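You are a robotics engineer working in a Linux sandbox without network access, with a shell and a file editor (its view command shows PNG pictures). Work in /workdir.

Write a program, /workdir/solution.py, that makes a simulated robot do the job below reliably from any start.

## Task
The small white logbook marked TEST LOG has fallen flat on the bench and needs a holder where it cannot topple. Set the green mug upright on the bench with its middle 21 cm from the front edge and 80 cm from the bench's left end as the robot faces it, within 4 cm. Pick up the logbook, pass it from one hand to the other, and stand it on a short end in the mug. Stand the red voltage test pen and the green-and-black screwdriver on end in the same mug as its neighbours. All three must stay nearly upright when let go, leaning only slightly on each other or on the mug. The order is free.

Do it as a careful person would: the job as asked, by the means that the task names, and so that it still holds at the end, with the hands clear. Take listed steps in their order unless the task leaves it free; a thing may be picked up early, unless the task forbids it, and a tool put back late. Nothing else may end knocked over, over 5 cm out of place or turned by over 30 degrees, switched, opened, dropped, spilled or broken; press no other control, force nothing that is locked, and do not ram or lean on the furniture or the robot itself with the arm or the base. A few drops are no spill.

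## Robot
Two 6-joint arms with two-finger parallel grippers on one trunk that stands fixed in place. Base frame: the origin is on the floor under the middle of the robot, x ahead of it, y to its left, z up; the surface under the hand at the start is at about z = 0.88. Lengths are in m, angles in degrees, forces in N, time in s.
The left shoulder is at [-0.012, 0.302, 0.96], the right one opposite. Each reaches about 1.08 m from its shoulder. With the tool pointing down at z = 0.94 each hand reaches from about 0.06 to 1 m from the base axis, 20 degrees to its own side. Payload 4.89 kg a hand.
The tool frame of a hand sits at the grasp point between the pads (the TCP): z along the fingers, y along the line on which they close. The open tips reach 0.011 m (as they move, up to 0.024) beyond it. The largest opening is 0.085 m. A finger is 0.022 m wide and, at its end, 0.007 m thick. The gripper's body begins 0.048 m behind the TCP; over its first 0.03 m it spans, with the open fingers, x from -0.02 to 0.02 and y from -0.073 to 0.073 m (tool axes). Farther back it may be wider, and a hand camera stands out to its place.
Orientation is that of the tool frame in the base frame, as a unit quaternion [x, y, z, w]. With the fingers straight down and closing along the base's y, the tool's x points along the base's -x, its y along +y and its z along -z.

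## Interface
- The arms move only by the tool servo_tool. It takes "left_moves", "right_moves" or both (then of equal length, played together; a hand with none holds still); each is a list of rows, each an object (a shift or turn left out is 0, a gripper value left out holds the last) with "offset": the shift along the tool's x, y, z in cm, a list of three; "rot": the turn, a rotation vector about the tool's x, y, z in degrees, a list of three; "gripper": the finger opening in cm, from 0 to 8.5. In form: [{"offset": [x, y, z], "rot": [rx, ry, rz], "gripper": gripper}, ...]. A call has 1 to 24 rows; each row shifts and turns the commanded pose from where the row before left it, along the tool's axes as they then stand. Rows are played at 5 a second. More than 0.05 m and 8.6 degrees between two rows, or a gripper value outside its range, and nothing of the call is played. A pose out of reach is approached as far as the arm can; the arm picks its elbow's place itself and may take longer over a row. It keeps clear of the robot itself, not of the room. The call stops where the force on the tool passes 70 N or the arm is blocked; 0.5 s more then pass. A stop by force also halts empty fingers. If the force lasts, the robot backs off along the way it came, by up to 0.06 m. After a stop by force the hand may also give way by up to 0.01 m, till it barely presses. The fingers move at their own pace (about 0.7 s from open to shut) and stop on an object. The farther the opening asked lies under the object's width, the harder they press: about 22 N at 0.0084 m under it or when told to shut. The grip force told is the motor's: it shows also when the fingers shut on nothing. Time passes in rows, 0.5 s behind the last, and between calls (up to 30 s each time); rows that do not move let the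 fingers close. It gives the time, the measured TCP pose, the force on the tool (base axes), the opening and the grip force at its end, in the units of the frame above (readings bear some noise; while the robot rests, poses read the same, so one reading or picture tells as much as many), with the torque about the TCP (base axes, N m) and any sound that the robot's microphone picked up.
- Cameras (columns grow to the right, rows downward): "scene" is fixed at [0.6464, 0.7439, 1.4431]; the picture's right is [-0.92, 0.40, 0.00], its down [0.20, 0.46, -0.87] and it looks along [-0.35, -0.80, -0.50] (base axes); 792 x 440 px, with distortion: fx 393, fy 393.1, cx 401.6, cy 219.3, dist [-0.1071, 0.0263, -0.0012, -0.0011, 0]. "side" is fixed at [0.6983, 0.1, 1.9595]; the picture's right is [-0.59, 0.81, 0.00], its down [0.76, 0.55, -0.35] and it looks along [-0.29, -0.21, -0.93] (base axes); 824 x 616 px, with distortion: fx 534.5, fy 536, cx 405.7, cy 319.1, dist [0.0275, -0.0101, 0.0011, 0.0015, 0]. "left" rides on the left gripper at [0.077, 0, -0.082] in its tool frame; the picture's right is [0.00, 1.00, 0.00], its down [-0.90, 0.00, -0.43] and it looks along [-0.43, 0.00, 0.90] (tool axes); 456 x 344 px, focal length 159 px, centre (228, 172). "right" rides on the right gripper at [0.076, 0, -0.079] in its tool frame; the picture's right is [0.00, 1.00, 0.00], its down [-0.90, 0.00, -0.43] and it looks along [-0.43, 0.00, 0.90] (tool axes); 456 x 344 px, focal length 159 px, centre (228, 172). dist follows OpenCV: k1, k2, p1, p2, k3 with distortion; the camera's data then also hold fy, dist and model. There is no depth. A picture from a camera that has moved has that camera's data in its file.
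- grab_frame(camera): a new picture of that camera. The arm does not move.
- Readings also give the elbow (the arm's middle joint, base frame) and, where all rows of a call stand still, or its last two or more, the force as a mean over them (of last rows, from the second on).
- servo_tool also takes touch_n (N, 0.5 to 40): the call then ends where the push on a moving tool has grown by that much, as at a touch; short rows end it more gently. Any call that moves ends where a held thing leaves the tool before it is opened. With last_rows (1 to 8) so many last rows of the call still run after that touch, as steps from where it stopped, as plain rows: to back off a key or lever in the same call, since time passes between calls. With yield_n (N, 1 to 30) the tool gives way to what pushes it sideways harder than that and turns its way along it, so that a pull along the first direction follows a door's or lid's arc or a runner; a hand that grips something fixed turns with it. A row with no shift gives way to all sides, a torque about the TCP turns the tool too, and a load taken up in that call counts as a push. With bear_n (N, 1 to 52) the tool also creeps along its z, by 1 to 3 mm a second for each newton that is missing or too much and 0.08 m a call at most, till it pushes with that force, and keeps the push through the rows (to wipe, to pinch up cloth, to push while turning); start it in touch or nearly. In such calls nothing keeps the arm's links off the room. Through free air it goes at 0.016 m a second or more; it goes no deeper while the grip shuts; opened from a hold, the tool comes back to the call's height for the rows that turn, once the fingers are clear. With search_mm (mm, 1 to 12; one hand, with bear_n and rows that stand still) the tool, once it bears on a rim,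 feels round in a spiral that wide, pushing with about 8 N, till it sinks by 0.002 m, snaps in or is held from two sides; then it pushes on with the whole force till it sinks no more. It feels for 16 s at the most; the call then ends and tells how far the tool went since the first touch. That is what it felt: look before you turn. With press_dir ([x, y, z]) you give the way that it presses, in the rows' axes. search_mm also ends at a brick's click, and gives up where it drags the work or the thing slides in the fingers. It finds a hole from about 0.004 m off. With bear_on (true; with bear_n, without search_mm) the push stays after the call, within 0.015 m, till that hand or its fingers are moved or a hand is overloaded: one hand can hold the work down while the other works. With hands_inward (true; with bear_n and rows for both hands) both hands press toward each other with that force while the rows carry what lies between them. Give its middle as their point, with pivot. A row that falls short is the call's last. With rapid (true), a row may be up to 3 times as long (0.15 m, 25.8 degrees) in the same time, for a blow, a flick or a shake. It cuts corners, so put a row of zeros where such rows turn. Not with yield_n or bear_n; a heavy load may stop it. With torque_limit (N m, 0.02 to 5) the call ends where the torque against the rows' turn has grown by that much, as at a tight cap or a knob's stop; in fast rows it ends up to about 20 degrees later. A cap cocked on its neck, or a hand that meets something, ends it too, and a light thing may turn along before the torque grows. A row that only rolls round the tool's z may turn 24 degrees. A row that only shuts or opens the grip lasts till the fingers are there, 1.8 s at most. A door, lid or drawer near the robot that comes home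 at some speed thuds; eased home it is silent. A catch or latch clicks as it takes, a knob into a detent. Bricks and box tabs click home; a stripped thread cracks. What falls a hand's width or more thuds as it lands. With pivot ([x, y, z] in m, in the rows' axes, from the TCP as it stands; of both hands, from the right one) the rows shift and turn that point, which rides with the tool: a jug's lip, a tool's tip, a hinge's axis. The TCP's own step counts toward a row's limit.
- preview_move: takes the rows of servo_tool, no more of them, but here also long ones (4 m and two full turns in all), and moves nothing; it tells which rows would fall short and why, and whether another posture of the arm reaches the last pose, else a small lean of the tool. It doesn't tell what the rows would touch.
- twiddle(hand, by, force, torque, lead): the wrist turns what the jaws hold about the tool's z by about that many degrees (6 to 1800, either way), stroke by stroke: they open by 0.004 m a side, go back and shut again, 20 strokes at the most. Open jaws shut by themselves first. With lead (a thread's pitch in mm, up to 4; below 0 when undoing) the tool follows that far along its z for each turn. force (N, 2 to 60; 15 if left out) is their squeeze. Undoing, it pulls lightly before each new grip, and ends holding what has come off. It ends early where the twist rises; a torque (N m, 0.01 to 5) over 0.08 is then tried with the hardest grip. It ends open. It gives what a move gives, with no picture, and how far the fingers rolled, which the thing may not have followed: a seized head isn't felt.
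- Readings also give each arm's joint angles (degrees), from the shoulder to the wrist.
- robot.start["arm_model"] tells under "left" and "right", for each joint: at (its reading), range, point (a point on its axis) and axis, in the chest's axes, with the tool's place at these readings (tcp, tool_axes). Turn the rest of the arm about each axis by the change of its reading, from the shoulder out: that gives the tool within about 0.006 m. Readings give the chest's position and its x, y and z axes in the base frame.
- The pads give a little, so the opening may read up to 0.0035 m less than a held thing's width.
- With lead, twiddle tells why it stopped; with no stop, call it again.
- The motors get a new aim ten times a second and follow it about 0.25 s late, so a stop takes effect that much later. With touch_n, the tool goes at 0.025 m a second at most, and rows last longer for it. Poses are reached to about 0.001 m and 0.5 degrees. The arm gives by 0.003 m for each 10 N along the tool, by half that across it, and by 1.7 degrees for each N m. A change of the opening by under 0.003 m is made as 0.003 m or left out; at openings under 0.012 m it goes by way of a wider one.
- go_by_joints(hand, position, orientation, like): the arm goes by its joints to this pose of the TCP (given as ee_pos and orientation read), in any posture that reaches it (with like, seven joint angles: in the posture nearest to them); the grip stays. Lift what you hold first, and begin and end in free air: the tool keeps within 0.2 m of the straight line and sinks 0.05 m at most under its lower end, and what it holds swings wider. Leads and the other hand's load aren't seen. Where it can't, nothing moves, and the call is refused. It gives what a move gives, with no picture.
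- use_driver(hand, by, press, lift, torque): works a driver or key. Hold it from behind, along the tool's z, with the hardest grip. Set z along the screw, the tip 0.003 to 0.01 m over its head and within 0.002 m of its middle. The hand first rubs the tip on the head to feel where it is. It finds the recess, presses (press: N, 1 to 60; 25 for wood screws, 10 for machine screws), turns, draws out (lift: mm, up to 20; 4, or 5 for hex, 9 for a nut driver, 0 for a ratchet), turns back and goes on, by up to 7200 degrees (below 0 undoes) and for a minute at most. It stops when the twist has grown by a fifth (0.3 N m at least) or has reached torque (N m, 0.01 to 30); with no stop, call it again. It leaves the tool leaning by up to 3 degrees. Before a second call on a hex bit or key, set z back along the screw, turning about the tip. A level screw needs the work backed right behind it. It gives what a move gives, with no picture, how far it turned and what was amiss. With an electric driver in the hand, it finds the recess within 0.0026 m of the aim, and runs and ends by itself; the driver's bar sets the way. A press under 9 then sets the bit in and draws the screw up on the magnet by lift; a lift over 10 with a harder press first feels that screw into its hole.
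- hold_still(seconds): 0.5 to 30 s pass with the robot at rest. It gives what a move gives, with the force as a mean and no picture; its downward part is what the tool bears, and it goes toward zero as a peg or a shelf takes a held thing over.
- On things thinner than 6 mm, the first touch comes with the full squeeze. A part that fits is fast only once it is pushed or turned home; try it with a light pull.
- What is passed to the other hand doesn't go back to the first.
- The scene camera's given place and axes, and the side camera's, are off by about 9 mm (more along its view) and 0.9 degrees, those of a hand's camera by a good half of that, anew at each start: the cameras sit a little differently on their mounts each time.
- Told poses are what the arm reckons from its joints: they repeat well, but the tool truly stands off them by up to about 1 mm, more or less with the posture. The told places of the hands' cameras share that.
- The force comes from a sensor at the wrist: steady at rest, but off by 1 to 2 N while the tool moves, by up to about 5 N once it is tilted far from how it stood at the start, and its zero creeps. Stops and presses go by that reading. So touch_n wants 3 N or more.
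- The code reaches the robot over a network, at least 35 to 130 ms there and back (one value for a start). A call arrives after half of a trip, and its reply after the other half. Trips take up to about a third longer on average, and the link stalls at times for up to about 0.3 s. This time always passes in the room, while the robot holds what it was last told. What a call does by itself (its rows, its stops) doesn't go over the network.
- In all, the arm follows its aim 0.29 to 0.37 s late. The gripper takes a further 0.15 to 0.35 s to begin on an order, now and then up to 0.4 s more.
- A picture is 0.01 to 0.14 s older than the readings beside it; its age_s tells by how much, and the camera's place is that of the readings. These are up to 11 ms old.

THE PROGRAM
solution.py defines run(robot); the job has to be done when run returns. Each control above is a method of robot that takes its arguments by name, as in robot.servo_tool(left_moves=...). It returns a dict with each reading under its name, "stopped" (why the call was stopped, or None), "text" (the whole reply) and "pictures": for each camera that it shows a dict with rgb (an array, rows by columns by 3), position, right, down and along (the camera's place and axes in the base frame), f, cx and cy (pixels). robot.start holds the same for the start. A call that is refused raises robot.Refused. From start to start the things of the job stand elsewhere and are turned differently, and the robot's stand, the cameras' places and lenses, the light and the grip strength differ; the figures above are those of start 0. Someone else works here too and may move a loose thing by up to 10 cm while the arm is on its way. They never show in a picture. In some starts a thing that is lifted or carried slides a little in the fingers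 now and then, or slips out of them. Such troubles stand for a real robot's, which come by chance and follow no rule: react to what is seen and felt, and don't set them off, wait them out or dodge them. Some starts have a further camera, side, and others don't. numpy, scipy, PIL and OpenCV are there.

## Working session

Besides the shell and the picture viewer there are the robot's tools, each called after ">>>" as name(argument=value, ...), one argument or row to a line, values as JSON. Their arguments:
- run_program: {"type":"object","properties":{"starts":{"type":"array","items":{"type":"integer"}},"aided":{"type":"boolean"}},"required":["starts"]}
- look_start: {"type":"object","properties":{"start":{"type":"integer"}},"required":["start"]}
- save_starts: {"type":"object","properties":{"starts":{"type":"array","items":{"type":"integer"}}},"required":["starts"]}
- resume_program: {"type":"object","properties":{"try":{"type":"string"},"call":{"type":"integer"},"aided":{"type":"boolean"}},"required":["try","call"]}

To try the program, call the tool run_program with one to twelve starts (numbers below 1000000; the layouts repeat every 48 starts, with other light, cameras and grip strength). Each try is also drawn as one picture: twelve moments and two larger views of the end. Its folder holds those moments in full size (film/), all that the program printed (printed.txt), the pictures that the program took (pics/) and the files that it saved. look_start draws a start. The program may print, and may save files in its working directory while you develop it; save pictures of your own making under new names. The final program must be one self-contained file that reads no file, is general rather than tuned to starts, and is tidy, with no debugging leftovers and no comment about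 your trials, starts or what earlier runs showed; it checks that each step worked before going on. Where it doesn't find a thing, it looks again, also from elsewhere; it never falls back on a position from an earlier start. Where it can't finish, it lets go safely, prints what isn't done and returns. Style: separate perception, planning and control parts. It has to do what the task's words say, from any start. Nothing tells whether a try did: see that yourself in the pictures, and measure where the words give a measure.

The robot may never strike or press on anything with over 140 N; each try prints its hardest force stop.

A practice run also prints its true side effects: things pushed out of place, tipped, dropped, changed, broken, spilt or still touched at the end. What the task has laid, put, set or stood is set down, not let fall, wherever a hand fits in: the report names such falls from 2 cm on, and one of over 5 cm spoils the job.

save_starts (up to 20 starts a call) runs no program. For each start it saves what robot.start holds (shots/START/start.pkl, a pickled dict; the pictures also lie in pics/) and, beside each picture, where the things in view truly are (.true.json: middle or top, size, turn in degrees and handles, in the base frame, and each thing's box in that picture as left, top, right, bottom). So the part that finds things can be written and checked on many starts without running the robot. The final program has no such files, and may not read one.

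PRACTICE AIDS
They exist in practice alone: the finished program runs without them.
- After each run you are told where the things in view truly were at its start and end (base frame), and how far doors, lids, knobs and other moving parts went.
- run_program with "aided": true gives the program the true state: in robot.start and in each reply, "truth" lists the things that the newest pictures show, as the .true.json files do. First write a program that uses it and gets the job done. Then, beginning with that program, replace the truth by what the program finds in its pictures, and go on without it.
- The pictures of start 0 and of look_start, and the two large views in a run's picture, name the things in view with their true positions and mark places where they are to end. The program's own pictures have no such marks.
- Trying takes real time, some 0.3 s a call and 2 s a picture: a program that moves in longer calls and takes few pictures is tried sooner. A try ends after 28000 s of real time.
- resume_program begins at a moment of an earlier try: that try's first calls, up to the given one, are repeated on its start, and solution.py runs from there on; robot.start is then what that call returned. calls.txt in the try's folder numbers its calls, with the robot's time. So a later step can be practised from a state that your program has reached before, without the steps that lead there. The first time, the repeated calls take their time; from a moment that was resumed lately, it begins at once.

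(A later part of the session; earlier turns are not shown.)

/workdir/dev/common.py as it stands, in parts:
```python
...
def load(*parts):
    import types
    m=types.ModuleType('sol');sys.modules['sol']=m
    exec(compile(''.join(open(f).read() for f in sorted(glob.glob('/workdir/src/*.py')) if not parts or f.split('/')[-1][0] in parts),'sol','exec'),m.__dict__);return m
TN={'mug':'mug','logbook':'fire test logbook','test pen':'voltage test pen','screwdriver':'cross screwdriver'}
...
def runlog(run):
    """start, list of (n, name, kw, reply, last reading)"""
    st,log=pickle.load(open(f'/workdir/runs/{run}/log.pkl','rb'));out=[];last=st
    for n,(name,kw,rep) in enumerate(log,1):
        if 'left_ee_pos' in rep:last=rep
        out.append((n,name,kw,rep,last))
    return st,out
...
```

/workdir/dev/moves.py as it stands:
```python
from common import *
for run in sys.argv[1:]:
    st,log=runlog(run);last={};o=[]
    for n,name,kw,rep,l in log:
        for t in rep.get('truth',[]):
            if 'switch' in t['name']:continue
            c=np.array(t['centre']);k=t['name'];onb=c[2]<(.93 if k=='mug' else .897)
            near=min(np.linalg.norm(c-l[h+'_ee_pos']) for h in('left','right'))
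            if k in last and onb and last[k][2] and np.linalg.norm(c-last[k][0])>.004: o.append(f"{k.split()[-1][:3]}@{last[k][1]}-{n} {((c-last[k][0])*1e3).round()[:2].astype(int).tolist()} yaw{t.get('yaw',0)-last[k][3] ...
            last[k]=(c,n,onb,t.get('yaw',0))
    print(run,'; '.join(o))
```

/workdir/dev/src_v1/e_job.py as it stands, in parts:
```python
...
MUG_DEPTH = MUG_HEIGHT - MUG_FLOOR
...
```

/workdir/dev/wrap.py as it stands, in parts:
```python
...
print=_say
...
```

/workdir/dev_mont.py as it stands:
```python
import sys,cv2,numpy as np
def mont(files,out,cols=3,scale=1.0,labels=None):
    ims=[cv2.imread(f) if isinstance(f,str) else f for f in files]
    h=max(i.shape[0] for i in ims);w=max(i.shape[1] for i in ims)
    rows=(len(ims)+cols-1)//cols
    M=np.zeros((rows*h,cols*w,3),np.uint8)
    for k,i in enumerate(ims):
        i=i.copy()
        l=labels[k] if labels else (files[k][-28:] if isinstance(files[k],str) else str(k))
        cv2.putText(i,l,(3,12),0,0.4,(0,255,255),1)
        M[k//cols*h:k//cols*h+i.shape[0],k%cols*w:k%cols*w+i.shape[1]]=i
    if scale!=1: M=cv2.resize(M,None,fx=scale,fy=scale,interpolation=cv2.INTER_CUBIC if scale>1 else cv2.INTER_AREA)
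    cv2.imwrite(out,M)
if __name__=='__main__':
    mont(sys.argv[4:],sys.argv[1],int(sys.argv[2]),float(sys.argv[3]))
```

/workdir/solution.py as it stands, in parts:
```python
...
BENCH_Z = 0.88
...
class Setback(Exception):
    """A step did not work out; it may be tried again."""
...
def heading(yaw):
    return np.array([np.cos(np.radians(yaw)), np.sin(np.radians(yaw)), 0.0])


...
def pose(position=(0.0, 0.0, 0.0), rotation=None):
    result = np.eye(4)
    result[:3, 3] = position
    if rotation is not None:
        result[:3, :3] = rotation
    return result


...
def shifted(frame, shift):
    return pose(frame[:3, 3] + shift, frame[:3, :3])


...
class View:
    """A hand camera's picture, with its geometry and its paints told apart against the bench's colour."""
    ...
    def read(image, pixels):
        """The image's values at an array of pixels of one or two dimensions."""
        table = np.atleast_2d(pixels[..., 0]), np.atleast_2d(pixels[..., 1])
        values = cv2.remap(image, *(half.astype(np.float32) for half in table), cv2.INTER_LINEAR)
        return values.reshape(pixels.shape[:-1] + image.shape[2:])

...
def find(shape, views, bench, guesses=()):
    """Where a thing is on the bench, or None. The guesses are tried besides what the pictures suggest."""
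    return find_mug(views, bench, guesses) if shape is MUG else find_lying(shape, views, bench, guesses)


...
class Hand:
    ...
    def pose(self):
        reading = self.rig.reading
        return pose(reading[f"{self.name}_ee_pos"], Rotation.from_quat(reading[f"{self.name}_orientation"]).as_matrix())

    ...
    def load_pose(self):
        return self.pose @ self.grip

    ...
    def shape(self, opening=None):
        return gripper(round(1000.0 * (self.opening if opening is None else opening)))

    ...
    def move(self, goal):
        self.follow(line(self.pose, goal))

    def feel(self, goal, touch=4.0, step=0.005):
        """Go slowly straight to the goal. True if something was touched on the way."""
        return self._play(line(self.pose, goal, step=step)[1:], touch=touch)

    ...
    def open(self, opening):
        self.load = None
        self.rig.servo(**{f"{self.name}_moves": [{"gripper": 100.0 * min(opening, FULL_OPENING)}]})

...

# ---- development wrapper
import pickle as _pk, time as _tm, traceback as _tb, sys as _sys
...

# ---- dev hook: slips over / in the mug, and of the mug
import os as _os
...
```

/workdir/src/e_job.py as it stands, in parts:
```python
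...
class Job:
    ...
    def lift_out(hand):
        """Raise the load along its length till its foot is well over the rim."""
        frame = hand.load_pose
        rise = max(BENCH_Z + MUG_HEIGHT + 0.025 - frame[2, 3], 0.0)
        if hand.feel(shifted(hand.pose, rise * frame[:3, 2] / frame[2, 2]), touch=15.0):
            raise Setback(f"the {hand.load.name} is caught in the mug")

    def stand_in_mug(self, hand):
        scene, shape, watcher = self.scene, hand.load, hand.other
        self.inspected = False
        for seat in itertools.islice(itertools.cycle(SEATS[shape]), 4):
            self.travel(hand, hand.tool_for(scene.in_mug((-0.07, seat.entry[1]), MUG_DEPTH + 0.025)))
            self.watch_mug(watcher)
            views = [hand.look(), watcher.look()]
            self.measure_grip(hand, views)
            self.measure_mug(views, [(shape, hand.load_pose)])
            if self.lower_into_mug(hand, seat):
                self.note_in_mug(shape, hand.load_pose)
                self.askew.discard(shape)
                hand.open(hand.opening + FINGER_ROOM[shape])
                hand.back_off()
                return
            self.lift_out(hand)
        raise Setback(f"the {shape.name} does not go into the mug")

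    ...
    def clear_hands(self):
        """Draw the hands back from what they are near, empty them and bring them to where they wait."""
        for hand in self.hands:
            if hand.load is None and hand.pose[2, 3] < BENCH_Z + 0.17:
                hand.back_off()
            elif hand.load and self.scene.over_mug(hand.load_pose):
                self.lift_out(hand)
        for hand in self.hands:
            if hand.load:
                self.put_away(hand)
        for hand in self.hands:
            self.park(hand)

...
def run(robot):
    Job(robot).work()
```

```bash
cd /workdir; cat src/b_perception.py
```

```text
# =============================================================================
# Perception
# =============================================================================

def ramp(value, low, high):
    return np.clip((value - low) / (high - low), 0.0, 1.0)


def masked_blur(image, valid, blur):
    """The mean of the valid pixels about each pixel."""
    weight = valid.astype(np.float32)
    total, count = (cv2.GaussianBlur(layer.astype(np.float32), (0, 0), blur) for layer in (image * weight, weight))
    return total / (count + 1e-6)


class Grid:
    """A level raster: rows run along x, columns along y."""

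    def __init__(self, x_span, y_span, step):
        self.origin = np.array([x_span[0], y_span[0]])
        self.step = step
        self.shape = (round((x_span[1] - x_span[0]) / step), round((y_span[1] - y_span[0]) / step))

    def place(self, cells):
        return self.origin + self.step * np.asarray(cells)


class View:
    """A hand camera's picture, with its geometry and its paints told apart against the bench's colour."""

    def __init__(self, picture, mount, grippers=()):
        self.grippers = list(grippers)
        self.rgb = picture["rgb"].astype(np.float32)
        self.told_position = np.array(picture["position"], dtype=float)
        told = np.column_stack([picture["right"], picture["down"], picture["along"]])
        self.told_axes = Rotation.from_matrix(told).as_matrix()
        self.lens = np.array([[picture["f"], 0.0, picture["cx"] - 0.5],
                              [0.0, picture["f"], picture["cy"] - 0.5], [0.0, 0.0, 1.0]])
        self.set_mount(mount)
        self._sort_paints()

    def set_mount(self, mount):
        """Correct the told pose by a shift and a turn in the camera's own axes, and by the arm's error in height."""
        self.position = self.told_position + self.told_axes @ mount[:3] + mount[6] * UP
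        self.axes = self.told_axes @ turn(mount[3:6])

    def project(self, points):
        rays = (points - self.position) @ self.axes @ self.lens.T
        return rays[..., :2] / np.maximum(rays[..., 2:], 1e-3)

    def leeway(self, point):
        """By how many pixels an edge at a point may be off, through blur and the errors of the camera's pose."""
        return 1.0 + 0.0012 * self.lens[0, 0] / max(np.linalg.norm(point - self.position), 0.05)

    def rays(self, pixels):
        return np.column_stack([pixels, np.ones(len(pixels))]) @ np.linalg.inv(self.lens).T @ self.axes.T

    def on_level(self, pixels, z):
        rays = self.rays(pixels)
        return self.position + rays * (z - self.position[2]) / rays[:, 2:]

    def shows(self, pixels, border=1):
        height, width = self.rgb.shape[:2]
        return np.all((pixels >= border) & (pixels <= [width - 1 - border, height - 1 - border]), axis=-1)

    @staticmethod
    def read(image, pixels):
        """The image's values at an array of pixels of one or two dimensions."""
        table = np.atleast_2d(pixels[..., 0]), np.atleast_2d(pixels[..., 1])
        values = cv2.remap(image, *(half.astype(np.float32) for half in table), cv2.INTER_LINEAR)
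        return values.reshape(pixels.shape[:-1] + image.shape[2:])

    def from_above(self, image, grid, z=BENCH_Z):
        """The image as it falls on a level plane; zero where the camera does not see."""
        corner = np.append(grid.origin, z) - self.position
        to_pixels = self.lens @ self.axes.T @ np.column_stack([[0.0, grid.step, 0.0], [grid.step, 0.0, 0.0], corner])
        flat = cv2.warpPerspective(image.astype(np.float32), to_pixels, grid.shape[::-1],
                                   flags=cv2.INTER_LINEAR | cv2.WARP_INVERSE_MAP)
        rows, columns = np.ogrid[:grid.shape[0], :grid.shape[1]]
        flat[to_pixels[2] @ [0, 0, 1] + to_pixels[2, 0] * columns + to_pixels[2, 1] * rows < 0.02] = 0.0
        return flat

    def _bench_colour(self, smooth):
        """The usual colour of the bright pixels that look at the bench within the arms' reach."""
        pixels = np.mgrid[0:smooth.shape[1]:6, 0:smooth.shape[0]:6].reshape(2, -1).T
        spots = self.on_level(pixels, BENCH_Z)
        near = (self.rays(pixels)[:, 2] < 0.0) & (np.abs(spots[:, 0] - 0.55) < 0.15) & (np.abs(spots[:, 1]) < 0.7)
        colours = smooth[pixels[:, 1], pixels[:, 0]]
        colours = colours[near] if near.sum() > 50 else colours
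        colours = colours[colours.sum(axis=1) >= 0.75 * np.percentile(colours.sum(axis=1), 75)]
        warmth = colours[:, 0] / (colours[:, 1] + 1.0)
        return np.median(colours[warmth <= np.percentile(warmth, 30) + 0.03], axis=0)

    def _sort_paints(self):
        smooth = cv2.GaussianBlur(self.rgb, (0, 0), 0.8)
        bench = self._bench_colour(smooth)
        ratio = np.log((smooth + 10.0) / (bench + 10.0))
        red, blue, light = ratio[..., 0] - ratio[..., 1], ratio[..., 2] - ratio[..., 1], ratio.mean(axis=2)
        self.tone = (smooth / bench).astype(np.float32)
        green = ramp(-red, 0.05, 0.14) * ramp(-blue, 0.06, 0.16)
        warm = ramp(red + 0.2 * blue, 0.012, 0.032) * ramp(-red, -0.22, -0.15)
        paints = {
            "green": green,
            "red": ramp(red, 0.22, 0.42) * ramp(blue, -0.45, -0.3),
            "dark": ramp(-light, 0.45, 0.7) * ramp(red, -0.08, -0.02) * ramp(-red, -0.3, -0.2),
            "pale": warm * ramp(light, -0.85, -0.65),
            "lining": ramp(red - 0.2 * blue, 0.008, 0.03) * ramp(-red, -0.3, -0.2) * ramp(light, -1.5, -1.2),
        }
        self.paint = {name: image.astype(np.float32) for name, image in paints.items()}
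        self.bare = self._bare_bench(red, blue, light)

    @staticmethod
    def _bare_bench(red, blue, light):
        """Pixels that show the empty bench top, its shadows, pools of light and small stains included."""
        shade = np.minimum(light, 0.0)
        other = (np.abs(red + 0.02 * shade) > 0.036 - 0.02 * shade) | (blue > 0.05) | (blue < -0.06 + 0.2 * shade)
        other |= light < -0.55
        other |= light > 0.2 + masked_blur(light - shade, ~other, 20.0)
        other = cv2.morphologyEx(other.astype(np.uint8), cv2.MORPH_CLOSE, np.ones((3, 3), np.uint8))
        _, labels, stats, _ = cv2.connectedComponentsWithStats(other)
        large = stats[:, cv2.CC_STAT_AREA] > 70
        large[0] = False
        return ~large[labels]


# ----------------------------------------------------------------------------- camera mounts

def bench_texture(view, grid):
    """Stains and scratches of the bare bench seen from above, and where they are valid."""
    inner = cv2.erode(view.bare.astype(np.uint8), np.ones((7, 7), np.uint8), borderValue=0)
    valid = view.from_above(inner, grid) > 0.99
    grey = view.from_above(np.log(view.rgb.mean(axis=2) + 10.0), grid)
    return (masked_blur(grey, valid, 1.2) - masked_blur(grey, valid, 5.0)) * valid, valid.astype(np.uint8)


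def peak_offset(before, top, after):
    """Where the parabola through three samples peaks, relative to the middle one."""
    return np.clip(0.5 * (after - before) / np.maximum(2.0 * top - before - after, 1e-9), -1.0, 1.0)


def match_bench_marks(views, grid, reach, half=12):
    """Rows of (first view, second view, pixel in the first, pixel in the second)."""
    textures, valids = zip(*(bench_texture(view, grid) for view in views))
    valids = [cv2.erode(valid, np.ones((2 * half - 5, 2 * half - 5), np.uint8)) for valid in valids]
    wide = half + reach
    matches = []
    for first, texture in enumerate(textures):
        mask = np.pad(valids[first][wide:-wide, wide:-wide], wide)
        marks = cv2.goodFeaturesToTrack(texture, 40, 0.01, 15, mask=mask, blockSize=13)
        for column, row in ([] if marks is None else marks.reshape(-1, 2).astype(int)):
            patch = texture[row - half:row + half + 1, column - half:column + half + 1]
            for second, other in enumerate(textures):
                if second == first or not valids[second][row, column]:
                    continue
                area = other[row - wide:row + wide + 1, column - wide:column + wide + 1]
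                score = cv2.matchTemplate(area, patch, cv2.TM_CCOEFF_NORMED)
                _, top, _, (j, i) = cv2.minMaxLoc(score)
                if top < 0.7 or min(i, j) == 0 or max(i, j) == 2 * reach:
                    continue
                found = (row + i - reach + peak_offset(*score[i - 1:i + 2, j]),
                         column + j - reach + peak_offset(*score[i, j - 1:j + 2]))
                matches.append([first, second, *views[first].project(np.append(grid.place((row, column)), BENCH_Z)),
                                *views[second].project(np.append(grid.place(found), BENCH_Z))])
    return np.array(matches).reshape(-1, 6)


def tamed(misses):
    """Residuals whose squares grow only slowly, so that stray ones do not drag a fit."""
    return np.sign(misses) * np.sqrt(np.log1p(misses ** 2))


def calibrate_mount(views, spot):
    """How a camera sits on its hand, from views of the bench about a spot; None if they share too few marks."""
    grid = Grid((spot[0] - 0.25, spot[0] + 0.27), (spot[1] - 0.45, spot[1] + 0.45), 0.001)
    spread = np.array([0.005, 0.005, 0.01, 0.6, 0.6, 0.6, 0.001])

    def misses(values, matches):
        gaps, distances = np.zeros((len(matches), 3)), np.zeros(len(matches))
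        for index, view in enumerate(views):
            view.set_mount(values * spread)
            for end, sign in enumerate((1.0, -1.0)):
                rows = matches[:, end] == index
                marks = view.on_level(matches[rows, 2 + 2 * end:4 + 2 * end], BENCH_Z)
                gaps[rows] += sign * marks
                distances[rows] += np.linalg.norm(marks - view.position, axis=1)
        return (gaps[:, :2] / (0.001 * distances[:, None])).ravel()

    values = np.zeros(7)
    for reach in (24, 10, 6):
        for view in views:
            view.set_mount(values * spread)
        matches = match_bench_marks(views, grid, reach)
        if len(matches) < 100:
            return None
        slack = reach / 6.0
        values = least_squares(lambda trial: np.append(tamed(misses(trial, matches) / slack), trial), values).x
    return values * spread if np.median(np.abs(misses(values, matches))) < 1.5 else None


# ----------------------------------------------------------------------------- the bench

@dataclass
class Bench:
    corner: np.ndarray      # the front left corner
    yaw: float              # heading from the front edge toward the back

    def spot(self, from_front, from_left, height=0.0):
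        return self.corner + from_front * heading(self.yaw) + from_left * heading(self.yaw - 90.0) + height * UP

    def depth(self, points):
        return (points - self.corner) @ heading(self.yaw)


def find_bench(views):
    """The bench's front edge and left end, or None if the views do not show both."""
    grid = Grid((0.15, 0.65), (-0.6, 1.3), 0.002)
    bare = np.max([view.from_above(view.bare, grid) for view in views], axis=0) > 0.5
    seen = np.max([view.from_above(np.ones_like(view.bare), grid) for view in views], axis=0) > 0.5
    bare = cv2.morphologyEx(bare.astype(np.uint8), cv2.MORPH_OPEN, np.ones((9, 9), np.uint8))
    count, labels, stats, _ = cv2.connectedComponentsWithStats(bare, connectivity=4)
    if count < 2:
        return None
    top = labels == 1 + np.argmax(stats[1:, cv2.CC_STAT_AREA])
    columns = np.flatnonzero(top.any(axis=0))
    front = grid.place(np.column_stack([top[:, columns].argmax(axis=0) - 0.5, columns]))
    line = least_squares(lambda p: p[0] + p[1] * front[:, 1] - front[:, 0], [np.median(front[:, 0]), 0.0],
                         loss="cauchy", f_scale=0.004)
    if (np.abs(line.fun) < 0.008).sum() * grid.step < 0.6:
        return None
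    yaw = -np.degrees(np.arctan(line.x[1]))
    origin = np.array([line.x[0], 0.0, BENCH_Z])
    rows = np.flatnonzero(top.any(axis=1))
    ends = np.column_stack([rows, grid.shape[1] - top[rows, ::-1].argmax(axis=1)])
    depth = (grid.place(ends) - origin[:2]) @ heading(yaw)[:2]
    ends = ends[(depth > 0.01) & (depth < 0.12)]
    if len(ends) < 20 or seen[ends[:, 0], np.minimum(ends[:, 1] + 15, grid.shape[1] - 1)].mean() < 0.5:
        return None
    lefts = (grid.place(ends) - origin[:2]) @ heading(yaw + 90.0)[:2]
    left = np.percentile(lefts, 75)
    straight = (np.abs(lefts - left) < 0.005).sum() * grid.step > 0.03
    return Bench(origin + left * heading(yaw + 90.0), yaw) if straight else None


def outline_mask(view, shape, frame):
    """The pixels that a thing covers, with a rim for its shadow and its thin ends."""
    mask = np.zeros(view.bare.shape, np.uint8)
    for part in shape.parts:
        points = apply(frame, part.corners)
        if ((points - view.position) @ view.axes[:, 2]).min() > 0.03:
            cv2.fillConvexPoly(mask, cv2.convexHull(view.project(points).round().astype(np.int32)), 1)
    return cv2.dilate(mask, np.ones((7, 7), np.uint8)) > 0


class Clutter:
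    """Space above the bench that no view has shown to be empty, the things of the job left out."""

    LEVELS = np.arange(0.0, 0.13, 0.01)
    DEPTH = 0.5

    def __init__(self, bench):
        left = bench.corner[1]
        self.grid = Grid((bench.corner[0] + 0.015, bench.corner[0] + self.DEPTH), (left - 1.8, left), 0.005)
        self.free = np.zeros((len(self.LEVELS), *self.grid.shape), bool)

    def carve(self, views, things):
        for view in views:
            empty = np.any([view.bare, *(outline_mask(view, *thing) for thing in things.items())], axis=0)
            empty = cv2.morphologyEx(empty.astype(np.uint8), cv2.MORPH_OPEN, np.ones((11, 11), np.uint8))
            for layer, level in zip(self.free, self.LEVELS):
                layer |= view.from_above(empty, self.grid, BENCH_Z + level) > 0.9

    def points(self, below=np.inf):
        """The unseen cells that hang together with the bench, the overhangs of round bodies included."""
        solid = ~self.free[self.LEVELS < below]
        for level in range(1, len(solid)):
            under = solid[level - 1].astype(np.uint8)
            solid[level] &= (cv2.dilate(under, np.ones((5, 5), np.uint8)) if level < 3 else under) > 0
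        cells = np.argwhere(solid)
        return np.column_stack([self.grid.place(cells[:, 1:]), BENCH_Z + 0.005 + self.LEVELS[cells[:, 0]]])


# ----------------------------------------------------------------------------- fitting shapes

def hidden_by(part, frame, eye, points):
    """Which points the part hides from the eye."""
    inverse = np.linalg.inv(frame)
    eye, points = apply(inverse, eye), apply(inverse, points)
    start = part.planes[:, :3] @ eye + part.planes[:, 3] + 0.0004
    slope = (points - eye) @ part.planes[:, :3].T
    crossing = -start / np.where(np.abs(slope) < 1e-12, 1e-12, slope)
    enter = np.where(slope < 0.0, crossing, 0.0).max(axis=1)
    leave = np.where(slope < 0.0, 1.0, crossing).min(axis=1)
    return (enter > 0.0) & (enter < np.minimum(leave, 0.995))


def in_sight(view, points, things, own_part=None):
< truncated lines 299-310 >
...ly(frame, part.corners)
    if ((corners - view.position) @ view.axes[:, 2]).min() < 0.02:
        return np.zeros((0, 3)), np.zeros((0, 2))
    pixels = view.project(corners)
    loop = cv2.convexHull(pixels.astype(np.float32), returnPoints=False).ravel()
    following = np.roll(loop, -1)
    sides = pixels[following] - pixels[loop]
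    lengths = np.maximum(np.linalg.norm(sides, axis=1), 1e-9)
    ends = np.cumsum(lengths)
    along = np.linspace(0.0, ends[-1], int(np.clip(ends[-1] / spacing, 8, 200)), endpoint=False)
    side = np.searchsorted(ends, along, side="right")
    share = (1.0 - (ends[side] - along) / lengths[side])[:, None]
    points = (1.0 - share) * part.corners[loop[side]] + share * part.corners[following[side]]
    normals = sides[side, ::-1] * [1.0, -1.0] / lengths[side, None]
    visible = in_sight(view, apply(frame, points), things, part)
    return points[visible], normals[visible]


def find_edges(view, paint, pixels, normals, reach):
    """How far along each normal the paint ends, and whether it clearly does."""
    steps = np.arange(-reach - 2.0, reach + 2.1, 0.5)
    lines = pixels[:, None] + steps[:, None] * normals[:, None]
    tone, member = view.read(view.tone, lines), view.read(view.paint[paint], lines)
    change = (tone[:, 5:-3] - tone[:, 3:-5])
    grey = change.mean(axis=2, keepdims=True)
    contrast = np.sqrt(grey[..., 0] ** 2 + 4.0 * ((change - grey) ** 2).sum(axis=2))
    border = np.maximum(member[:, :-8], member[:, 1:-7]) * (1.0 - np.minimum(member[:, 8:], member[:, 7:-1]))
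    peaks = (contrast[:, 1:-1] >= contrast[:, :-2]) & (contrast[:, 1:-1] >= contrast[:, 2:])
    offsets = steps[5:-5]
    score = peaks * border[:, 1:-1] * np.sqrt(ramp(contrast[:, 1:-1], 0.01, 0.08))
    best = (score * (1.0 - 0.3 * (offsets / reach) ** 2)).argmax(axis=1)
    rows = np.arange(len(pixels))
    refined = offsets[best] + 0.5 * peak_offset(*(contrast[rows, best + k] for k in range(3)))
    return refined, score[rows, best] > 0.25


@dataclass
class Fit:
    frame: np.ndarray
    support: float = 0.0     # the share of the visible outline that was found where it should be
    seen: int = 0            # how many points of the outline were visible


def fit_shape(shape, views, guess, spread, about=0.0, others=(), reaches=(10, 6, 3, 3)):
    """Move a shape until its outline meets the edges in the views.

    `spread` is how far it may be from the guess: shifts along and turns about its own
    axes, the turns taken at the height `about`. `others` are (shape, pose) pairs that may hide it.
    """
    spread = np.asarray(spread, dtype=float)
    pivot = pose([0.0, 0.0, -about])

    def placed(values):
        change = values * spread
        return guess @ pivot @ pose(change[:3], turn(change[3:])) @ np.linalg.inv(pivot)

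    def misses(values, edges):
        frame = placed(values)
        return np.concatenate([(np.einsum("ij,ij->i", view.project(apply(frame, points)), normals) - wanted) / leeway
                               for view, points, normals, wanted, leeway in edges])

    values, support = np.zeros(6), 0.0
    for reach in reaches:
        frame = placed(values)
        edges, looked = [], 0
        for view, part in itertools.product(views, [part for part in shape.parts if part.paint]):
            points, normals = outline_samples(view, part, frame, [*others, (shape, frame)])
            if len(points):
                outline = apply(frame, points)
                pixels, leeway = view.project(outline), view.leeway(outline.mean(axis=0))
                offsets, clear = find_edges(view, part.paint, pixels, normals, max(reach, round(1.5 * leeway)))
                wanted = np.einsum("ij,ij->i", pixels, normals) + offsets
                edges.append((view, points[clear], normals[clear], wanted[clear], leeway))
                looked += len(points)
        if sum(len(edge[1]) for edge in edges) < 8:
            return Fit(frame)
        slack = max(0.5, reach / 6.0)
        values = least_squares(lambda trial: np.append(0.5 * tamed(misses(trial, edges) / slack), trial),
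                               values, max_nfev=12).x
        support = (np.abs(misses(values, edges)) < 1.0).sum() / looked
    return Fit(placed(values), support, looked)


# ----------------------------------------------------------------------------- finding things

def lying_template(shape, yaw, step):
    """Per paint, a kernel that sums to one where the thing lies about the kernel's middle."""
    size = int((shape.length / 2.0 + 0.03) / step)
    cells = np.mgrid[-size:size + 1, -size:size + 1].transpose(1, 2, 0) * step
    height = shape.length / 2.0 - cells @ heading(yaw)[:2]
    across = np.abs(cells @ heading(yaw + 90.0)[:2])

    def patch(low, high, width):
        return ((height >= low) & (height <= high) & (across <= width / 2.0)).astype(np.float32)

    low, high = shape.marks[0][1], shape.marks[-1][2]
    around = patch(low - 0.024, high + 0.024, shape.width + 0.04) - patch(low - 0.012, high + 0.012, shape.width + 0.018)
    kernels = {paint: -around / around.sum() for paint, *_ in shape.marks}
    for paint, *extent in shape.marks:
        inside = patch(*extent)
        kernels[paint] = kernels[paint] + inside / inside.sum() / len(shape.marks)
    return kernels


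def lying_candidates(shape, view, bench, count=3):
    """Poses at which the thing may lie flat on the bench, the likeliest first."""
    left = bench.corner[1]
    grid = Grid((bench.corner[0] - 0.06, bench.corner[0] + 0.56),
                (max(view.position[1] - 0.6, left - 1.8), min(view.position[1] + 0.6, left)), 0.004)
    maps = {paint: view.from_above(view.paint[paint], grid, BENCH_Z + 0.7 * shape.thickness)
            for paint, *_ in shape.marks}
    yaws = np.arange(0.0, 360.0 if len(shape.marks) > 1 else 180.0, 7.5)
    scores = np.array([sum(cv2.filter2D(maps[paint], -1, kernel, borderType=cv2.BORDER_CONSTANT)
                           for paint, kernel in lying_template(shape, yaw, grid.step).items()) for yaw in yaws])
    best = scores.max(axis=0)
    candidates = []
    while len(candidates) < count and best.max() > 0.35:
        row, column = np.unravel_index(best.argmax(), best.shape)
        candidates.append(shape.lying(grid.place((row, column)), yaws[scores[:, row, column].argmax()]))
        best[max(row - 12, 0):row + 13, max(column - 12, 0):column + 13] = 0.0
    return candidates


def likeness(shape, view, frame, bench):
    """From 0 to 1: the lying thing is in sight, has its paints all along and has the bare bench around it."""
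    def share(image, points):
        points = apply(frame, points)
        seen = in_sight(view, points, []) & (bench.depth(points) > 0.005)
        return view.read(image, view.project(points))[seen].mean() if seen.any() else 1.0, seen.mean()

    any_paint = np.max([view.paint[paint] for paint, *_ in shape.marks], axis=0)
    stretches = [(paint, box([0.0], np.array([-0.3, 0.3]) * width, -heights)) for paint, low, high, width in shape.marks
                 for heights in np.array_split(np.arange(low, high, 0.002), round((high - low) / 0.012))]
    painted, seen = np.transpose([share(any_paint, points) for _, points in stretches])
    own_paint = np.mean([share(view.paint[paint], points)[0] for paint, points in stretches])
    low, high, side = shape.marks[0][1], shape.marks[-1][2], shape.width / 2.0 + 0.016
    bare, bottom = view.bare.astype(np.float32), -shape.thickness / 2.0
    beside, _ = share(bare, box([bottom], (-side, side), -np.linspace(low, high, 12)))
    beyond, _ = share(bare, box([bottom], np.linspace(-side, side, 8), (0.02 - low, -0.02 - high)))
    return (ramp(painted.min(), 0.1, 0.45) * ramp(own_paint, 0.3, 0.65) * ramp(seen.mean(), 0.3, 0.7)
            * ramp(beside, 0.2, 0.6) * ramp(beyond, 0.1, 0.45))


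def stem_evidence(shape, view, frame):
    """Above zero if the view shows the thing's stem where the pose has it, below zero if it shows none there."""
    if not shape.stem:
        return 0.0
    points = apply(frame, box([0.0], np.arange(-0.016, 0.0165, 0.001), -np.linspace(*shape.stem, 12)))
    if in_sight(view, points, []).mean() < 0.8:
        return 0.0
    tone = view.read(view.tone, view.project(points)).reshape(-1, 12, 3)
    middle, sides = tone[11:-11], np.stack([tone[:4].mean(axis=0), tone[-4:].mean(axis=0)])
    if shape is PEN:
        whiter = middle.min(axis=2).max(axis=0) - sides.min(axis=2).max(axis=0)
        return np.clip(np.median(whiter) - 0.06, -0.1, 0.1)
    different = np.linalg.norm(middle - sides.mean(axis=0), axis=2).max(axis=0)
    return np.clip(np.median(different) - 0.16, -0.1, 0.1)


def fit_lying(shape, views, guess, others=(), reaches=(10, 6, 3, 3)):
    return fit_shape(shape, views, guess, [0.0005, 0.02, 0.02, 20.0, 0.05, 0.05], shape.balance, others, reaches)


def find_lying(shape, views, bench, guesses=()):
    """The best supported pose of a thing lying flat on the bench, or None."""
    def score(view, fit, frame):
        expected = fit.seen > 30 and any(displacement(shape, known, frame) < 0.012 for known in guesses)
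        return (fit.support * max(likeness(shape, view, frame, bench), 0.8 * expected)
                + 1.5 * stem_evidence(shape, view, frame))

    def agrees(one, other):
        apart = np.linalg.norm(shape.point(one, shape.balance) - shape.point(other, shape.balance))
        return apart < 0.03 and (not shape.stem or one[:3, 2] @ other[:3, 2] > 0.0)

    found = []
    for view in views:
        for guess in [*guesses, *lying_candidates(shape, view, bench)]:
            fit = fit_lying(shape, [view], guess, reaches=(8, 4, 3))
            if 0.0 < bench.depth(shape.point(fit.frame, shape.balance)) < Clutter.DEPTH:
                frames = [fit.frame, reversed_end(shape, fit.frame)] if shape is PEN else [fit.frame]
                found += [Fit(frame, score(view, fit, frame)) for frame in frames]
    found = [fit for fit in found if fit.support > 0.55]
    if not found:
        return None
    best = max(found, key=lambda one: one.support + 0.3 * sum(other.support for other in found
                                                              if agrees(one.frame, other.frame)))
    return fit_lying(shape, views, best.frame, reaches=(5, 3, 3)).frame


def mug_candidates(view, bench, count=3):
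    """Poses at which the mug may stand: a green wall under a mouth that is not green."""
    grid = Grid((bench.corner[0], bench.corner[0] + 0.5), (view.position[1] - 0.55, view.position[1] + 0.55), 0.006)
    feet = grid.place(np.argwhere(np.ones(grid.shape)))
    feet = np.column_stack([feet, np.full(len(feet), BENCH_Z)])
    toward = (view.position - feet) * [1.0, 1.0, 0.0]
    toward /= np.maximum(np.linalg.norm(toward, axis=1, keepdims=True), 1e-6)
    across = np.cross(UP, toward)

    def mean_paint(paint, offsets):
        offsets = np.array(offsets)
        points = feet[:, None] + offsets[:, :1] * toward[:, None] + offsets[:, 1:2] * across[:, None] + offsets[:, 2:] * UP
        return view.read(view.paint[paint], view.project(points)).mean(axis=1)

    wall = [[*MUG_RADIUS * heading(angle)[:2], height] for angle in (-40, -20, 0, 20, 40) for height in (0.015, 0.045, 0.075)]
    mouth = [[*0.024 * heading(angle)[:2], MUG_HEIGHT] for angle in range(0, 360, 45)]
    beside = [[0.0, side * 0.052, height] for side in (-1, 1) for height in (0.01, 0.05, 0.09)]
    score = mean_paint("green", wall) * (0.5 + 0.5 * mean_paint("lining", mouth)) - 0.7 * mean_paint("green", beside)
    places = []
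    while len(places) < count and score.max() > 0.35:
        places.append(feet[score.argmax()])
        score[np.linalg.norm(feet - places[-1], axis=1) < 0.06] = 0.0
    return [mug_pose(place, 0.0) for place in places]


def fit_mug(views, guess, others=(), reaches=(10, 6, 3, 3)):
    fit = fit_shape(MUG, views, guess, [0.02, 0.02, 0.001, 0.02, 0.02, 0.0], others=others, reaches=reaches)
    return Fit(mug_pose(fit.frame[:3, 3], yaw_of(guess)), fit.support, fit.seen)


def find_handle(views, place):
    """The heading of the mug's handle: the one whose visible arc is green."""
    yaws = np.arange(0.0, 360.0, 5.0)
    points = np.vstack([apply(mug_pose(place, yaw), MUG_HANDLE) for yaw in yaws])
    score = np.zeros(len(points))
    for view in views:
        pixels = view.project(points)
        beyond = view.position + 3.0 * (points - view.position)
        clear = view.shows(pixels) & ~hidden_by(MUG.parts[0], mug_pose(place, 0.0), view.position, beyond)
        green, bare = view.read(view.paint["green"], pixels), view.read(view.bare.astype(np.float32), pixels)
        score += clear * (green - 0.5 * bare)
    score = score.reshape(len(yaws), -1).sum(axis=1)
    return yaws[np.argmax(score + np.roll(score, 1) + np.roll(score, -1))]


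def find_mug(views, bench, guesses=()):
    """The best supported pose of the mug standing on the bench, or None."""
    fits = [fit_mug([view], guess, reaches=(8, 4, 3))
            for view in views for guess in [*guesses, *mug_candidates(view, bench)]]
    best = max((fit for fit in fits if fit.seen > 30), key=lambda fit: fit.support, default=None)
    if best is None or best.support < 0.5:
        return None
    place = fit_mug(views, best.frame, reaches=(4, 3)).frame[:3, 3]
    unmoved = [guess for guess in guesses if np.linalg.norm(guess[:3, 3] - place) < 0.012]
    return mug_pose(place, yaw_of(unmoved[0]) if unmoved else find_handle(views, place))


def find(shape, views, bench, guesses=()):
    """Where a thing is on the bench, or None. The guesses are tried besides what the pictures suggest."""
    return find_mug(views, bench, guesses) if shape is MUG else find_lying(shape, views, bench, guesses)


def fit_held(shape, views, guess, others):
    """A held thing's pose: between the pads it can slide along its length and swing about their axis."""
    pivot = pose([0.0, 0.0, -shape.hold])
    starts = [guess @ pivot @ pose([0.0, 0.0, slide], turn([0.0, swing, 0.0])) @ np.linalg.inv(pivot)
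              for slide, swing in ((0.0, 0.0), (0.0, -9.0), (0.0, 9.0), (0.012, 0.0), (0.0, -20.0), (0.0, 20.0))]
    best = Fit(guess)
    for start in starts:
        fit = fit_shape(shape, views, start, [0.002, 0.0007, 0.008, 0.8, 6.0, 0.8], shape.hold, others)
        best = max(best, fit, key=lambda one: one.support)
        if best.support > 0.7:
            break
    return best


def fit_standing(shape, views, guess, others):
    """The pose of a thing that stands on its foot, from the part of it that shows."""
    leans = [(0.0, 0.0), *((size * heading(way))[:2] for size in (9.0, 20.0) for way in range(0, 360, 45))]
    best = Fit(guess)
    for lean in leans:
        start = guess @ pose(rotation=turn([*lean, 0.0]))
        fit = fit_shape(shape, views, start, [0.003, 0.003, 0.001, 5.0, 5.0, 8.0], 0.0, others, reaches=(6, 3, 3))
        best = max(best, fit, key=lambda one: one.support)
        if best.support > 0.6:
            break
    return best
```

```bash
cd /workdir; for r in 014_start26 014_start28; do awk '/logbook could not be grasped/{if(!f)f=NR} {a[NR]=$0} END{for(i=f-10;i<f+3;i++)print a[i]}' runs/$r/trace.txt | cut -c1-200; echo; done; awk '/no free way/{if(!f)f=NR} {a[NR]=$0} END{for(i=f-28;i<f+14;i++)print a[i]}' runs/014_start32/trace.txt | cut -c1-200
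```

```text
72 grab_frame {'camera': 'right'} look<views_from<inspect
73 t133 R views_from<inspect [0.55, -0.17, 1.076] w85.1 F[0.3, 0.1, 0.1] 
74 grab_frame {'camera': 'right'} look<views_from<inspect
     measure_mug sup 1.00 err [0.9, 0.6] true tilt 0 yaw 58.0 age 0
75 t137 R travel<park<take [0.42, -0.48, 1.24] w85.1 F[0.4, 0.8, -0.1] 
76 t140 L travel<take<fetch [0.464, 0.283, 0.973] w85.1 F[0.0, 1.3, 1.9] 
77 grab_frame {'camera': 'left'} look<look_again<take
     find logbook err [0.1, 0.5, -1.2] true tilt 0 yaw -37.0 age 0 cpu 0.2
78 t141 L move<take<fetch [0.464, 0.283, 0.973] w85.1 F[0.5, 2.1, 1.6] 
79 t145 L feel<_f<take [0.464, 0.283, 0.907] w85.1 F[0.7, 1.3, 2.6] stopped in row 16 (left hand): the force on the tool changed by as much as was asked; the commanded pose now lies on the row's lin
   Setback: the logbook could not be grasped.
80 t148 L feel<_f<back_off [0.484, 0.268, 0.932] w85.1 F[0.5, 0.8, 0.7] 
81 t150 L move<back_off<clear_hands [0.508, 0.248, 0.963] w85.1 F[0.9, 1.4, 1.0] 

55 grab_frame {'camera': 'right'} look<views_from<inspect
     measure_mug sup 0.89 err [1.2, -1.7] true tilt 0 yaw -86.0 age 0
56 t96 R travel<park<take [0.42, -0.479, 1.242] w85.2 F[-0.6, 0.7, 0.7] 
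57 t100 L travel<take<fetch [0.466, 0.39, 0.973] w85.2 F[0.1, 0.0, 1.0] 
58 grab_frame {'camera': 'left'} look<look_again<take
     find logbook err [0.6, -1.3, -0.7] true tilt 0 yaw -111.0 age 0 cpu 0.2
59 t101 L move<take<fetch [0.466, 0.39, 0.973] w85.2 F[-0.1, 0.4, 0.4] 
60 t105 L feel<_f<take [0.467, 0.39, 0.903] w85.2 F[-0.2, 0.6, 2.1] 
61 grab_frame {'camera': 'left'} look<look_again<take
     find logbook err [0.6, -1.9, -1.2] true tilt 0 yaw -107.0 age 0 cpu 0.2
   Setback: the logbook could not be grasped.
62 t108 L feel<_f<back_off [0.476, 0.413, 0.928] w85.2 F[-0.4, -0.2, -0.1] 
63 t109 L move<back_off<clear_hands [0.487, 0.443, 0.96] w85.2 F[0.4, 0.1, 0.0] 

81 t155 R close_on<hand_over<stand [0.469, 0.146, 0.946] w60.2 F[-2.8, -2.9, 0.4] 
82 t156 L open<hand_over<stand [0.471, 0.251, 0.953] w85.1 F[1.4, 0.2, -0.8] 
83 t158 L move<hand_over<stand [0.47, 0.307, 1.01] w85.1 F[1.5, -0.7, -0.3] 
84 t163 R travel<stand_in_mug<stand [0.479, -0.004, 1.122] w60.2 F[-0.2, 0.4, 1.3] 
85 t168 L travel<watch_mug<stand_in_mug [0.52, 0.179, 1.047] w85.1 F[-0.4, 0.3, -0.2] 
86 t171 L travel<watch_mug<stand_in_mug [0.536, 0.138, 1.061] w85.1 F[1.9, -0.4, -1.0] 
87 grab_frame {'camera': 'right'} look<stand_in_mug<stand
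88 grab_frame {'camera': 'left'} look<stand_in_mug<stand
     fit_held logbook sup 0.70 lean 0.8 change [1.6, -0.1, -0.6] [0.1, 1.0, 0.0] err [0.3, 0.6, 0.6] true tilt 89 yaw -2.0 age 0 cpu 0.1
     measure_mug sup 0.87 err [-1.2, 1.9] true tilt 0 yaw 123.0 age 0
89 t173 R move<lower_into_mug<stand_in_mug [0.488, -0.002, 1.111] w60.2 F[-0.4, 0.9, 1.9] 
90 t176 R feel<_f<lower_into_mug [0.55, -0.002, 1.109] w60.2 F[-0.4, 1.8, 1.4] 
91 t180 R feel<_f<lower_into_mug [0.549, -0.002, 1.081] w60.2 F[0.5, 1.4, 1.9] 
92 t183 R feel<_f<lower_into_mug [0.549, -0.002, 1.045] w60.2 F[-0.2, 1.5, 1.6] 
93 t185 R _slip<_f<lower_into_mug [0.549, -0.002, 1.045] w65.9 F[-0.3, 1.6, 2.2] 
94 t187 R _slip<_f<lower_into_mug [0.549, -0.001, 1.045] w59.5 F[-0.1, 1.6, 5.7] 
   after slip width 0.0595
95 t188 R feel<_f<lower_into_mug [0.548, -0.001, 1.045] w59.5 F[-0.6, 1.1, 4.2] stopped in row 3 (right hand): the force on the tool changed by as much as was asked; the commanded pose now lies on the
96 t192 R feel<_f<lift_out [0.549, -0.002, 1.121] w59.5 F[0.0, 0.9, 1.0] 
97 t194 R travel<stand_in_mug<stand [0.479, -0.003, 1.123] w59.5 F[-0.3, 0.8, 2.5] 
98 t195 L travel<watch_mug<stand_in_mug [0.536, 0.138, 1.06] w85.1 F[1.7, 0.1, -0.4] 
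99 grab_frame {'camera': 'right'} look<stand_in_mug<stand
100 grab_frame {'camera': 'left'} look<stand_in_mug<stand
     fit_held logbook sup 0.41 lean 19.0 change [-38.8, 0.8, -9.3] [-0.4, -19.3, 0.1] err [-11.2, 0.6, 34.0] true tilt 113 yaw 179.0 age 0 cpu 0.3
   Setback: the logbook is not seen in the hand as it should be.
101 t200 L travel<park<put_away [0.42, 0.479, 1.241] w85.1 F[-0.3, -0.2, 0.0] 
102 t201 R travel<put_down<_p [0.501, -0.049, 1.075] w0.3 F[0.7, 0.4, 1.4] stopped in row 4 (right hand): the held thing left the tool; the commanded pose is now the measured one
   Setback: the logbook has slipped out of the fingers.
   Setback: the right arm has no free way.
   Setback: the right arm has no free way.
103 t204 R views_from<inspect [0.523, -0.052, 1.106] w85.1 F[0.5, 0.7, 1.3] 
104 grab_frame {'camera': 'right'} look<views_from<inspect
105 t207 R views_from<inspect [0.6, -0.172, 1.075] w85.1 F[0.3, -0.6, -0.3] 
106 grab_frame {'camera': 'right'} look<views_from<inspect
     measure_mug sup 0.95 err [-1.3, 2.3] true tilt 0 yaw 121.0 age 0
107 t210 R travel<park<views_from [0.419, -0.481, 1.24] w85.1 F[-0.1, -0.5, 0.6] 
108 t214 L views_from<search<stand [0.585, 0.118, 1.153] w85.1 F[-0.1, -0.1, 0.7] 
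109 grab_frame {'camera': 'left'} look<views_from<search
110 t217 L views_from<search<stand [0.587, 0.449, 1.154] w85.1 F[0.4, -0.2, 0.5] 
111 grab_frame {'camera': 'left'} look<views_from<search
112 t219 L travel<park<views_from [0.42, 0.48, 1.24] w85.1 F[-0.2, 0.2, 0.3] 
113 t222 R views_from<search<stand [0.587, -0.122, 1.153] w85.1 F[0.2, -1.1, -0.5] 
```

```bash
cd /workdir; python3 - <<'EOF'
import sys;sys.path.insert(0,'dev')
from common import *
for run,ns in(('014_start28',(58,60,61,62,63)),('014_start26',(77,78,79,80))):
    st,log=runlog(run) if isinstance(runlog(run),tuple) else (None,runlog(run))
    for n,name,kw,rep,last in log:
        if n in ns:
            print(run,n,name,[ (np.round(t['centre'],4).tolist(),t['yaw']) for t in rep.get('truth',[]) if 'logbook' in t['name']],rep.get('stopped'),rep.get('left_ee_pos'),rep.get('left_ft_torque'))
ims=[cv2.resize(cv2.imread(f),None,fx=1.4,fy=1.4) for f in('runs/014_start28/pics/058_left.png','runs/014_start28/pics/061_left.png','runs/014_start26/pics/077_left.png')]
mont(ims,'v/a.png',2)
EOF
python3 dev/moves.py 014_start28 014_start26
```

```text
014_start28 58 grab_frame [([0.446, 0.342, 0.886], -111.0)] None None None
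014_start28 60 servo_tool [([0.509, 0.296, 0.886], -107.0)] None [0.4667, 0.3904, 0.9031] [-0.04, -0.14, 0.09]
014_start28 61 grab_frame [([0.509, 0.296, 0.886], -107.0)] None None None
014_start28 62 servo_tool [([0.509, 0.296, 0.886], -107.0)] None [0.4756, 0.4128, 0.9275] [-0.09, -0.05, 0.04]
014_start28 63 servo_tool [([0.509, 0.296, 0.886], -107.0)] None [0.4873, 0.4429, 0.9596] [-0.1, 0.02, -0.01]
014_start26 77 grab_frame [([0.422, 0.314, 0.886], -37.0)] None None None
014_start26 78 servo_tool [([0.422, 0.314, 0.886], -37.0)] None [0.4645, 0.2828, 0.9729] [-0.28, 0.01, 0.17]
014_start26 79 servo_tool [([0.455, 0.256, 0.886], -39.0)] stopped in row 16 (left hand): the force on the tool changed by as much as was asked; the commanded pose now lies on the row's line, as far along as the tool got [0.4638, 0.2831, 0.9069] [-0.19, 0.07, 0.09]
014_start26 80 servo_tool [([0.455, 0.256, 0.886], -39.0)] None [0.4839, 0.268, 0.9316] [-0.12, 0.09, 0.07]
014_start28 mug@46-47 [0, -4] yaw0 d0.09; mug@47-48 [9, 79] yaw0 d0.09; log@59-60 [63, -46] yaw4 d0.10; scr@187-188 [-4, 1] yaw-1 d0.07
014_start26 log@78-79 [33, -58] yaw-2 d0.04[ WARN:0@0.294] global loadsave.cpp:275 findDecoder imread_('runs/014_start28/pics/058_left.png'): can't open/read file: check file path/integrity
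Traceback (most recent call last):
  File "<stdin>", line 8, in <module>
cv2.error: OpenCV(4.12.0) /io/opencv/modules/imgproc/src/resize.cpp:4208: error: (-215:Assertion failed) !ssize.empty() in function 'resize'
```

View /workdir/v/a.png

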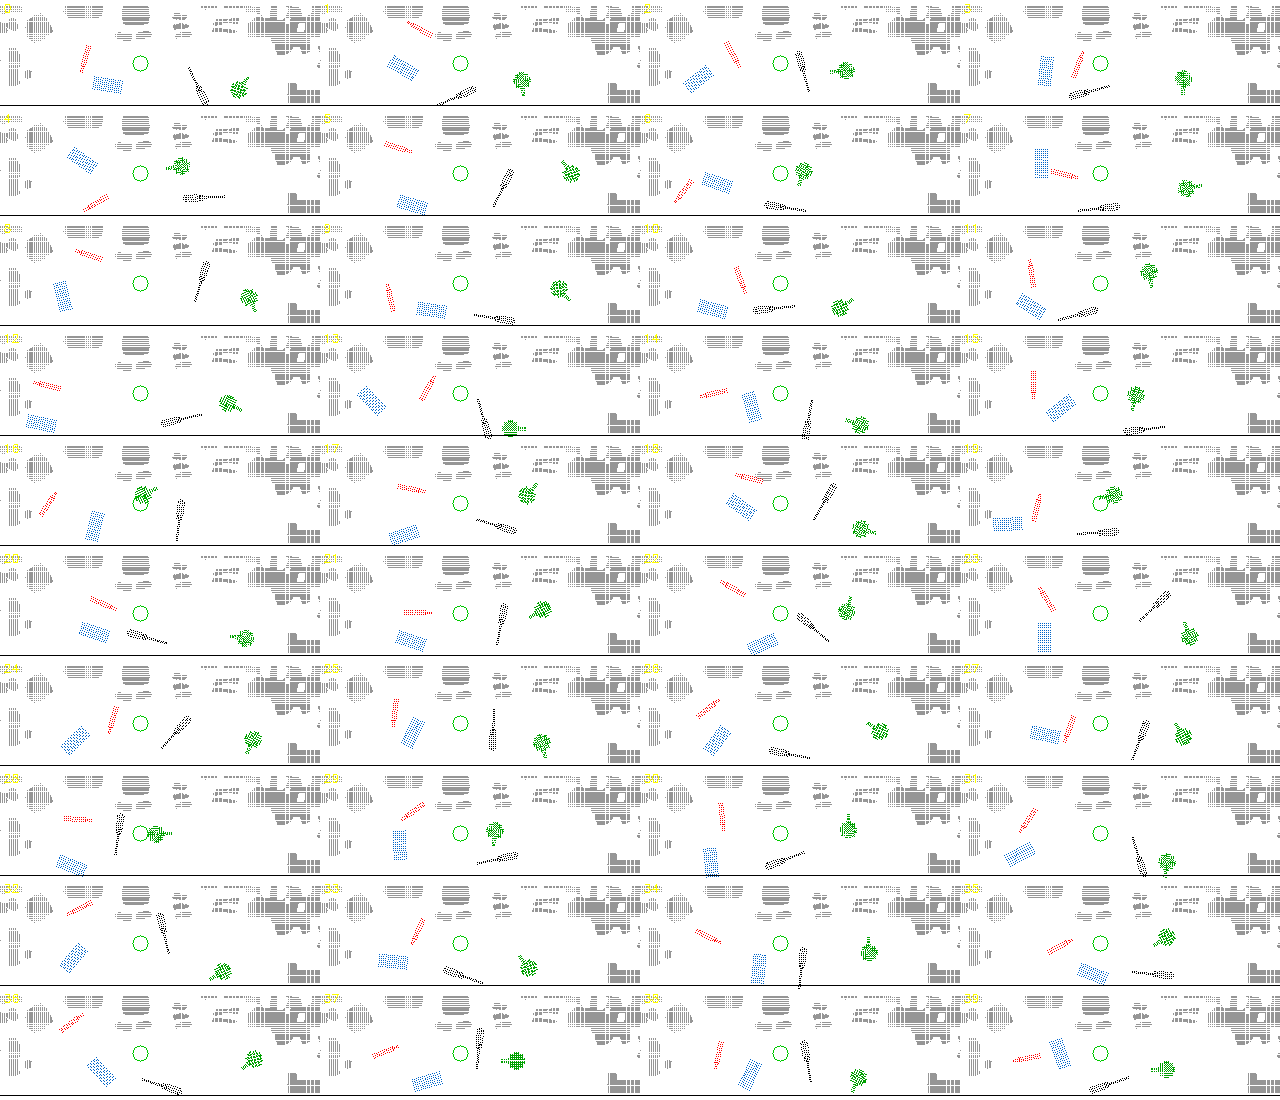

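```bash
cd /workdir; python3 - <<'EOF'
p='src/e_job.py';s=open(p).read()
old=s[s.index("    @staticmethod\n    def lift_out"):s.index("    def stand_in_mug")]
s=s.replace(old,'''    def lift_out(self, hand):
        """Raise the load by more than the mug's depth, as it may have slid down, and draw it to the front."""
        along = hand.load_pose[:3, 2]
        if hand.feel(shifted(hand.pose, (MUG_DEPTH + 0.025) * along / along[2]), touch=15.0):
            raise Setback(f"the {hand.load.name} is caught in the mug")
        hand.move(shifted(hand.pose, -0.07 * heading(self.scene.bench.yaw)))

''')
s=s.replace("hand.pose[2, 3] < BENCH_Z + 0.17:","hand.pose[2, 3] < BENCH_Z + 0.26:")
open(p,'w').write(s)
EOF
cat > dev/replay.py <<'EOF'
"""replay a logged run with its own solution.py; collect the arguments of fit_held -> dev/held/RUN.pkl"""
from common import *
import types,os
class End(BaseException):pass
def replay(run):
    src=open(f'runs/{run}/solution.py').read()
    a=src.index('# ---- development wrapper');b=src.find('# ---- dev hook');src=src[:a]+(src[b:] if b>0 else '')
    m=types.ModuleType('old');sys.modules['old']=m;exec(compile(src,'old','exec'),m.__dict__);m.print=lambda *a:0
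    st,log=pickle.load(open(f'runs/{run}/log.pkl','rb'));it=iter(log);out=[];last={}
    class Rob:
        start=st;Refused=KeyError
        def __getattr__(s,name):
            def call(**kw):
                try:n,k,rep=next(it)
                except StopIteration: raise End
                if n!=name or k.keys()!=kw.keys(): print('diverged');raise End
                rep=dict(rep);rep['pictures']={c:dict(p,rgb=cv2.imdecode(p['rgb'],1)) for c,p in rep['pictures'].items()}
                last.update({t['name']:t for t in rep['truth']});return rep
            return call
    V=m.View.__init__
    def vi(s,picture,mount,grippers=()): V(s,picture,mount,grippers);s.raw=(picture,mount,[(float(g.parts[0].corners[:,1].min()),f) for g,f in grippers])
    m.View.__init__=vi;fh=m.fit_held
    def f(shape,views,guess,others):
        others=list(others);r=fh(shape,views,guess,others)
        out.append((shape.name,[v.raw for v in views],guess,[(s.name,fr) for s,fr in others],r.frame,r.support,last.get(TN[shape.name])));return r
    m.fit_held=f
    try:m.run(Rob())
    except End:pass
    os.makedirs('dev/held',exist_ok=True);pickle.dump(out,open(f'dev/held/{run}.pkl','wb'));print(run,len(out),flush=True)
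for r in sys.argv[1:]: replay(r)
EOF
(timeout 560 python3 dev/replay.py 014_start2{5,6,7} 010_start{13,14,15,16} & timeout 560 python3 dev/replay.py 014_start{28,29,32} 010_start{17,18,20,22}; wait)
```

```text
014_start25 7
014_start28 7
014_start26 7
014_start27 3
014_start29 7
010_start13 4
010_start14 4
014_start32 8
010_start15 4
010_start17 4
010_start16 4
010_start18 4
010_start20 4
010_start22 4
```

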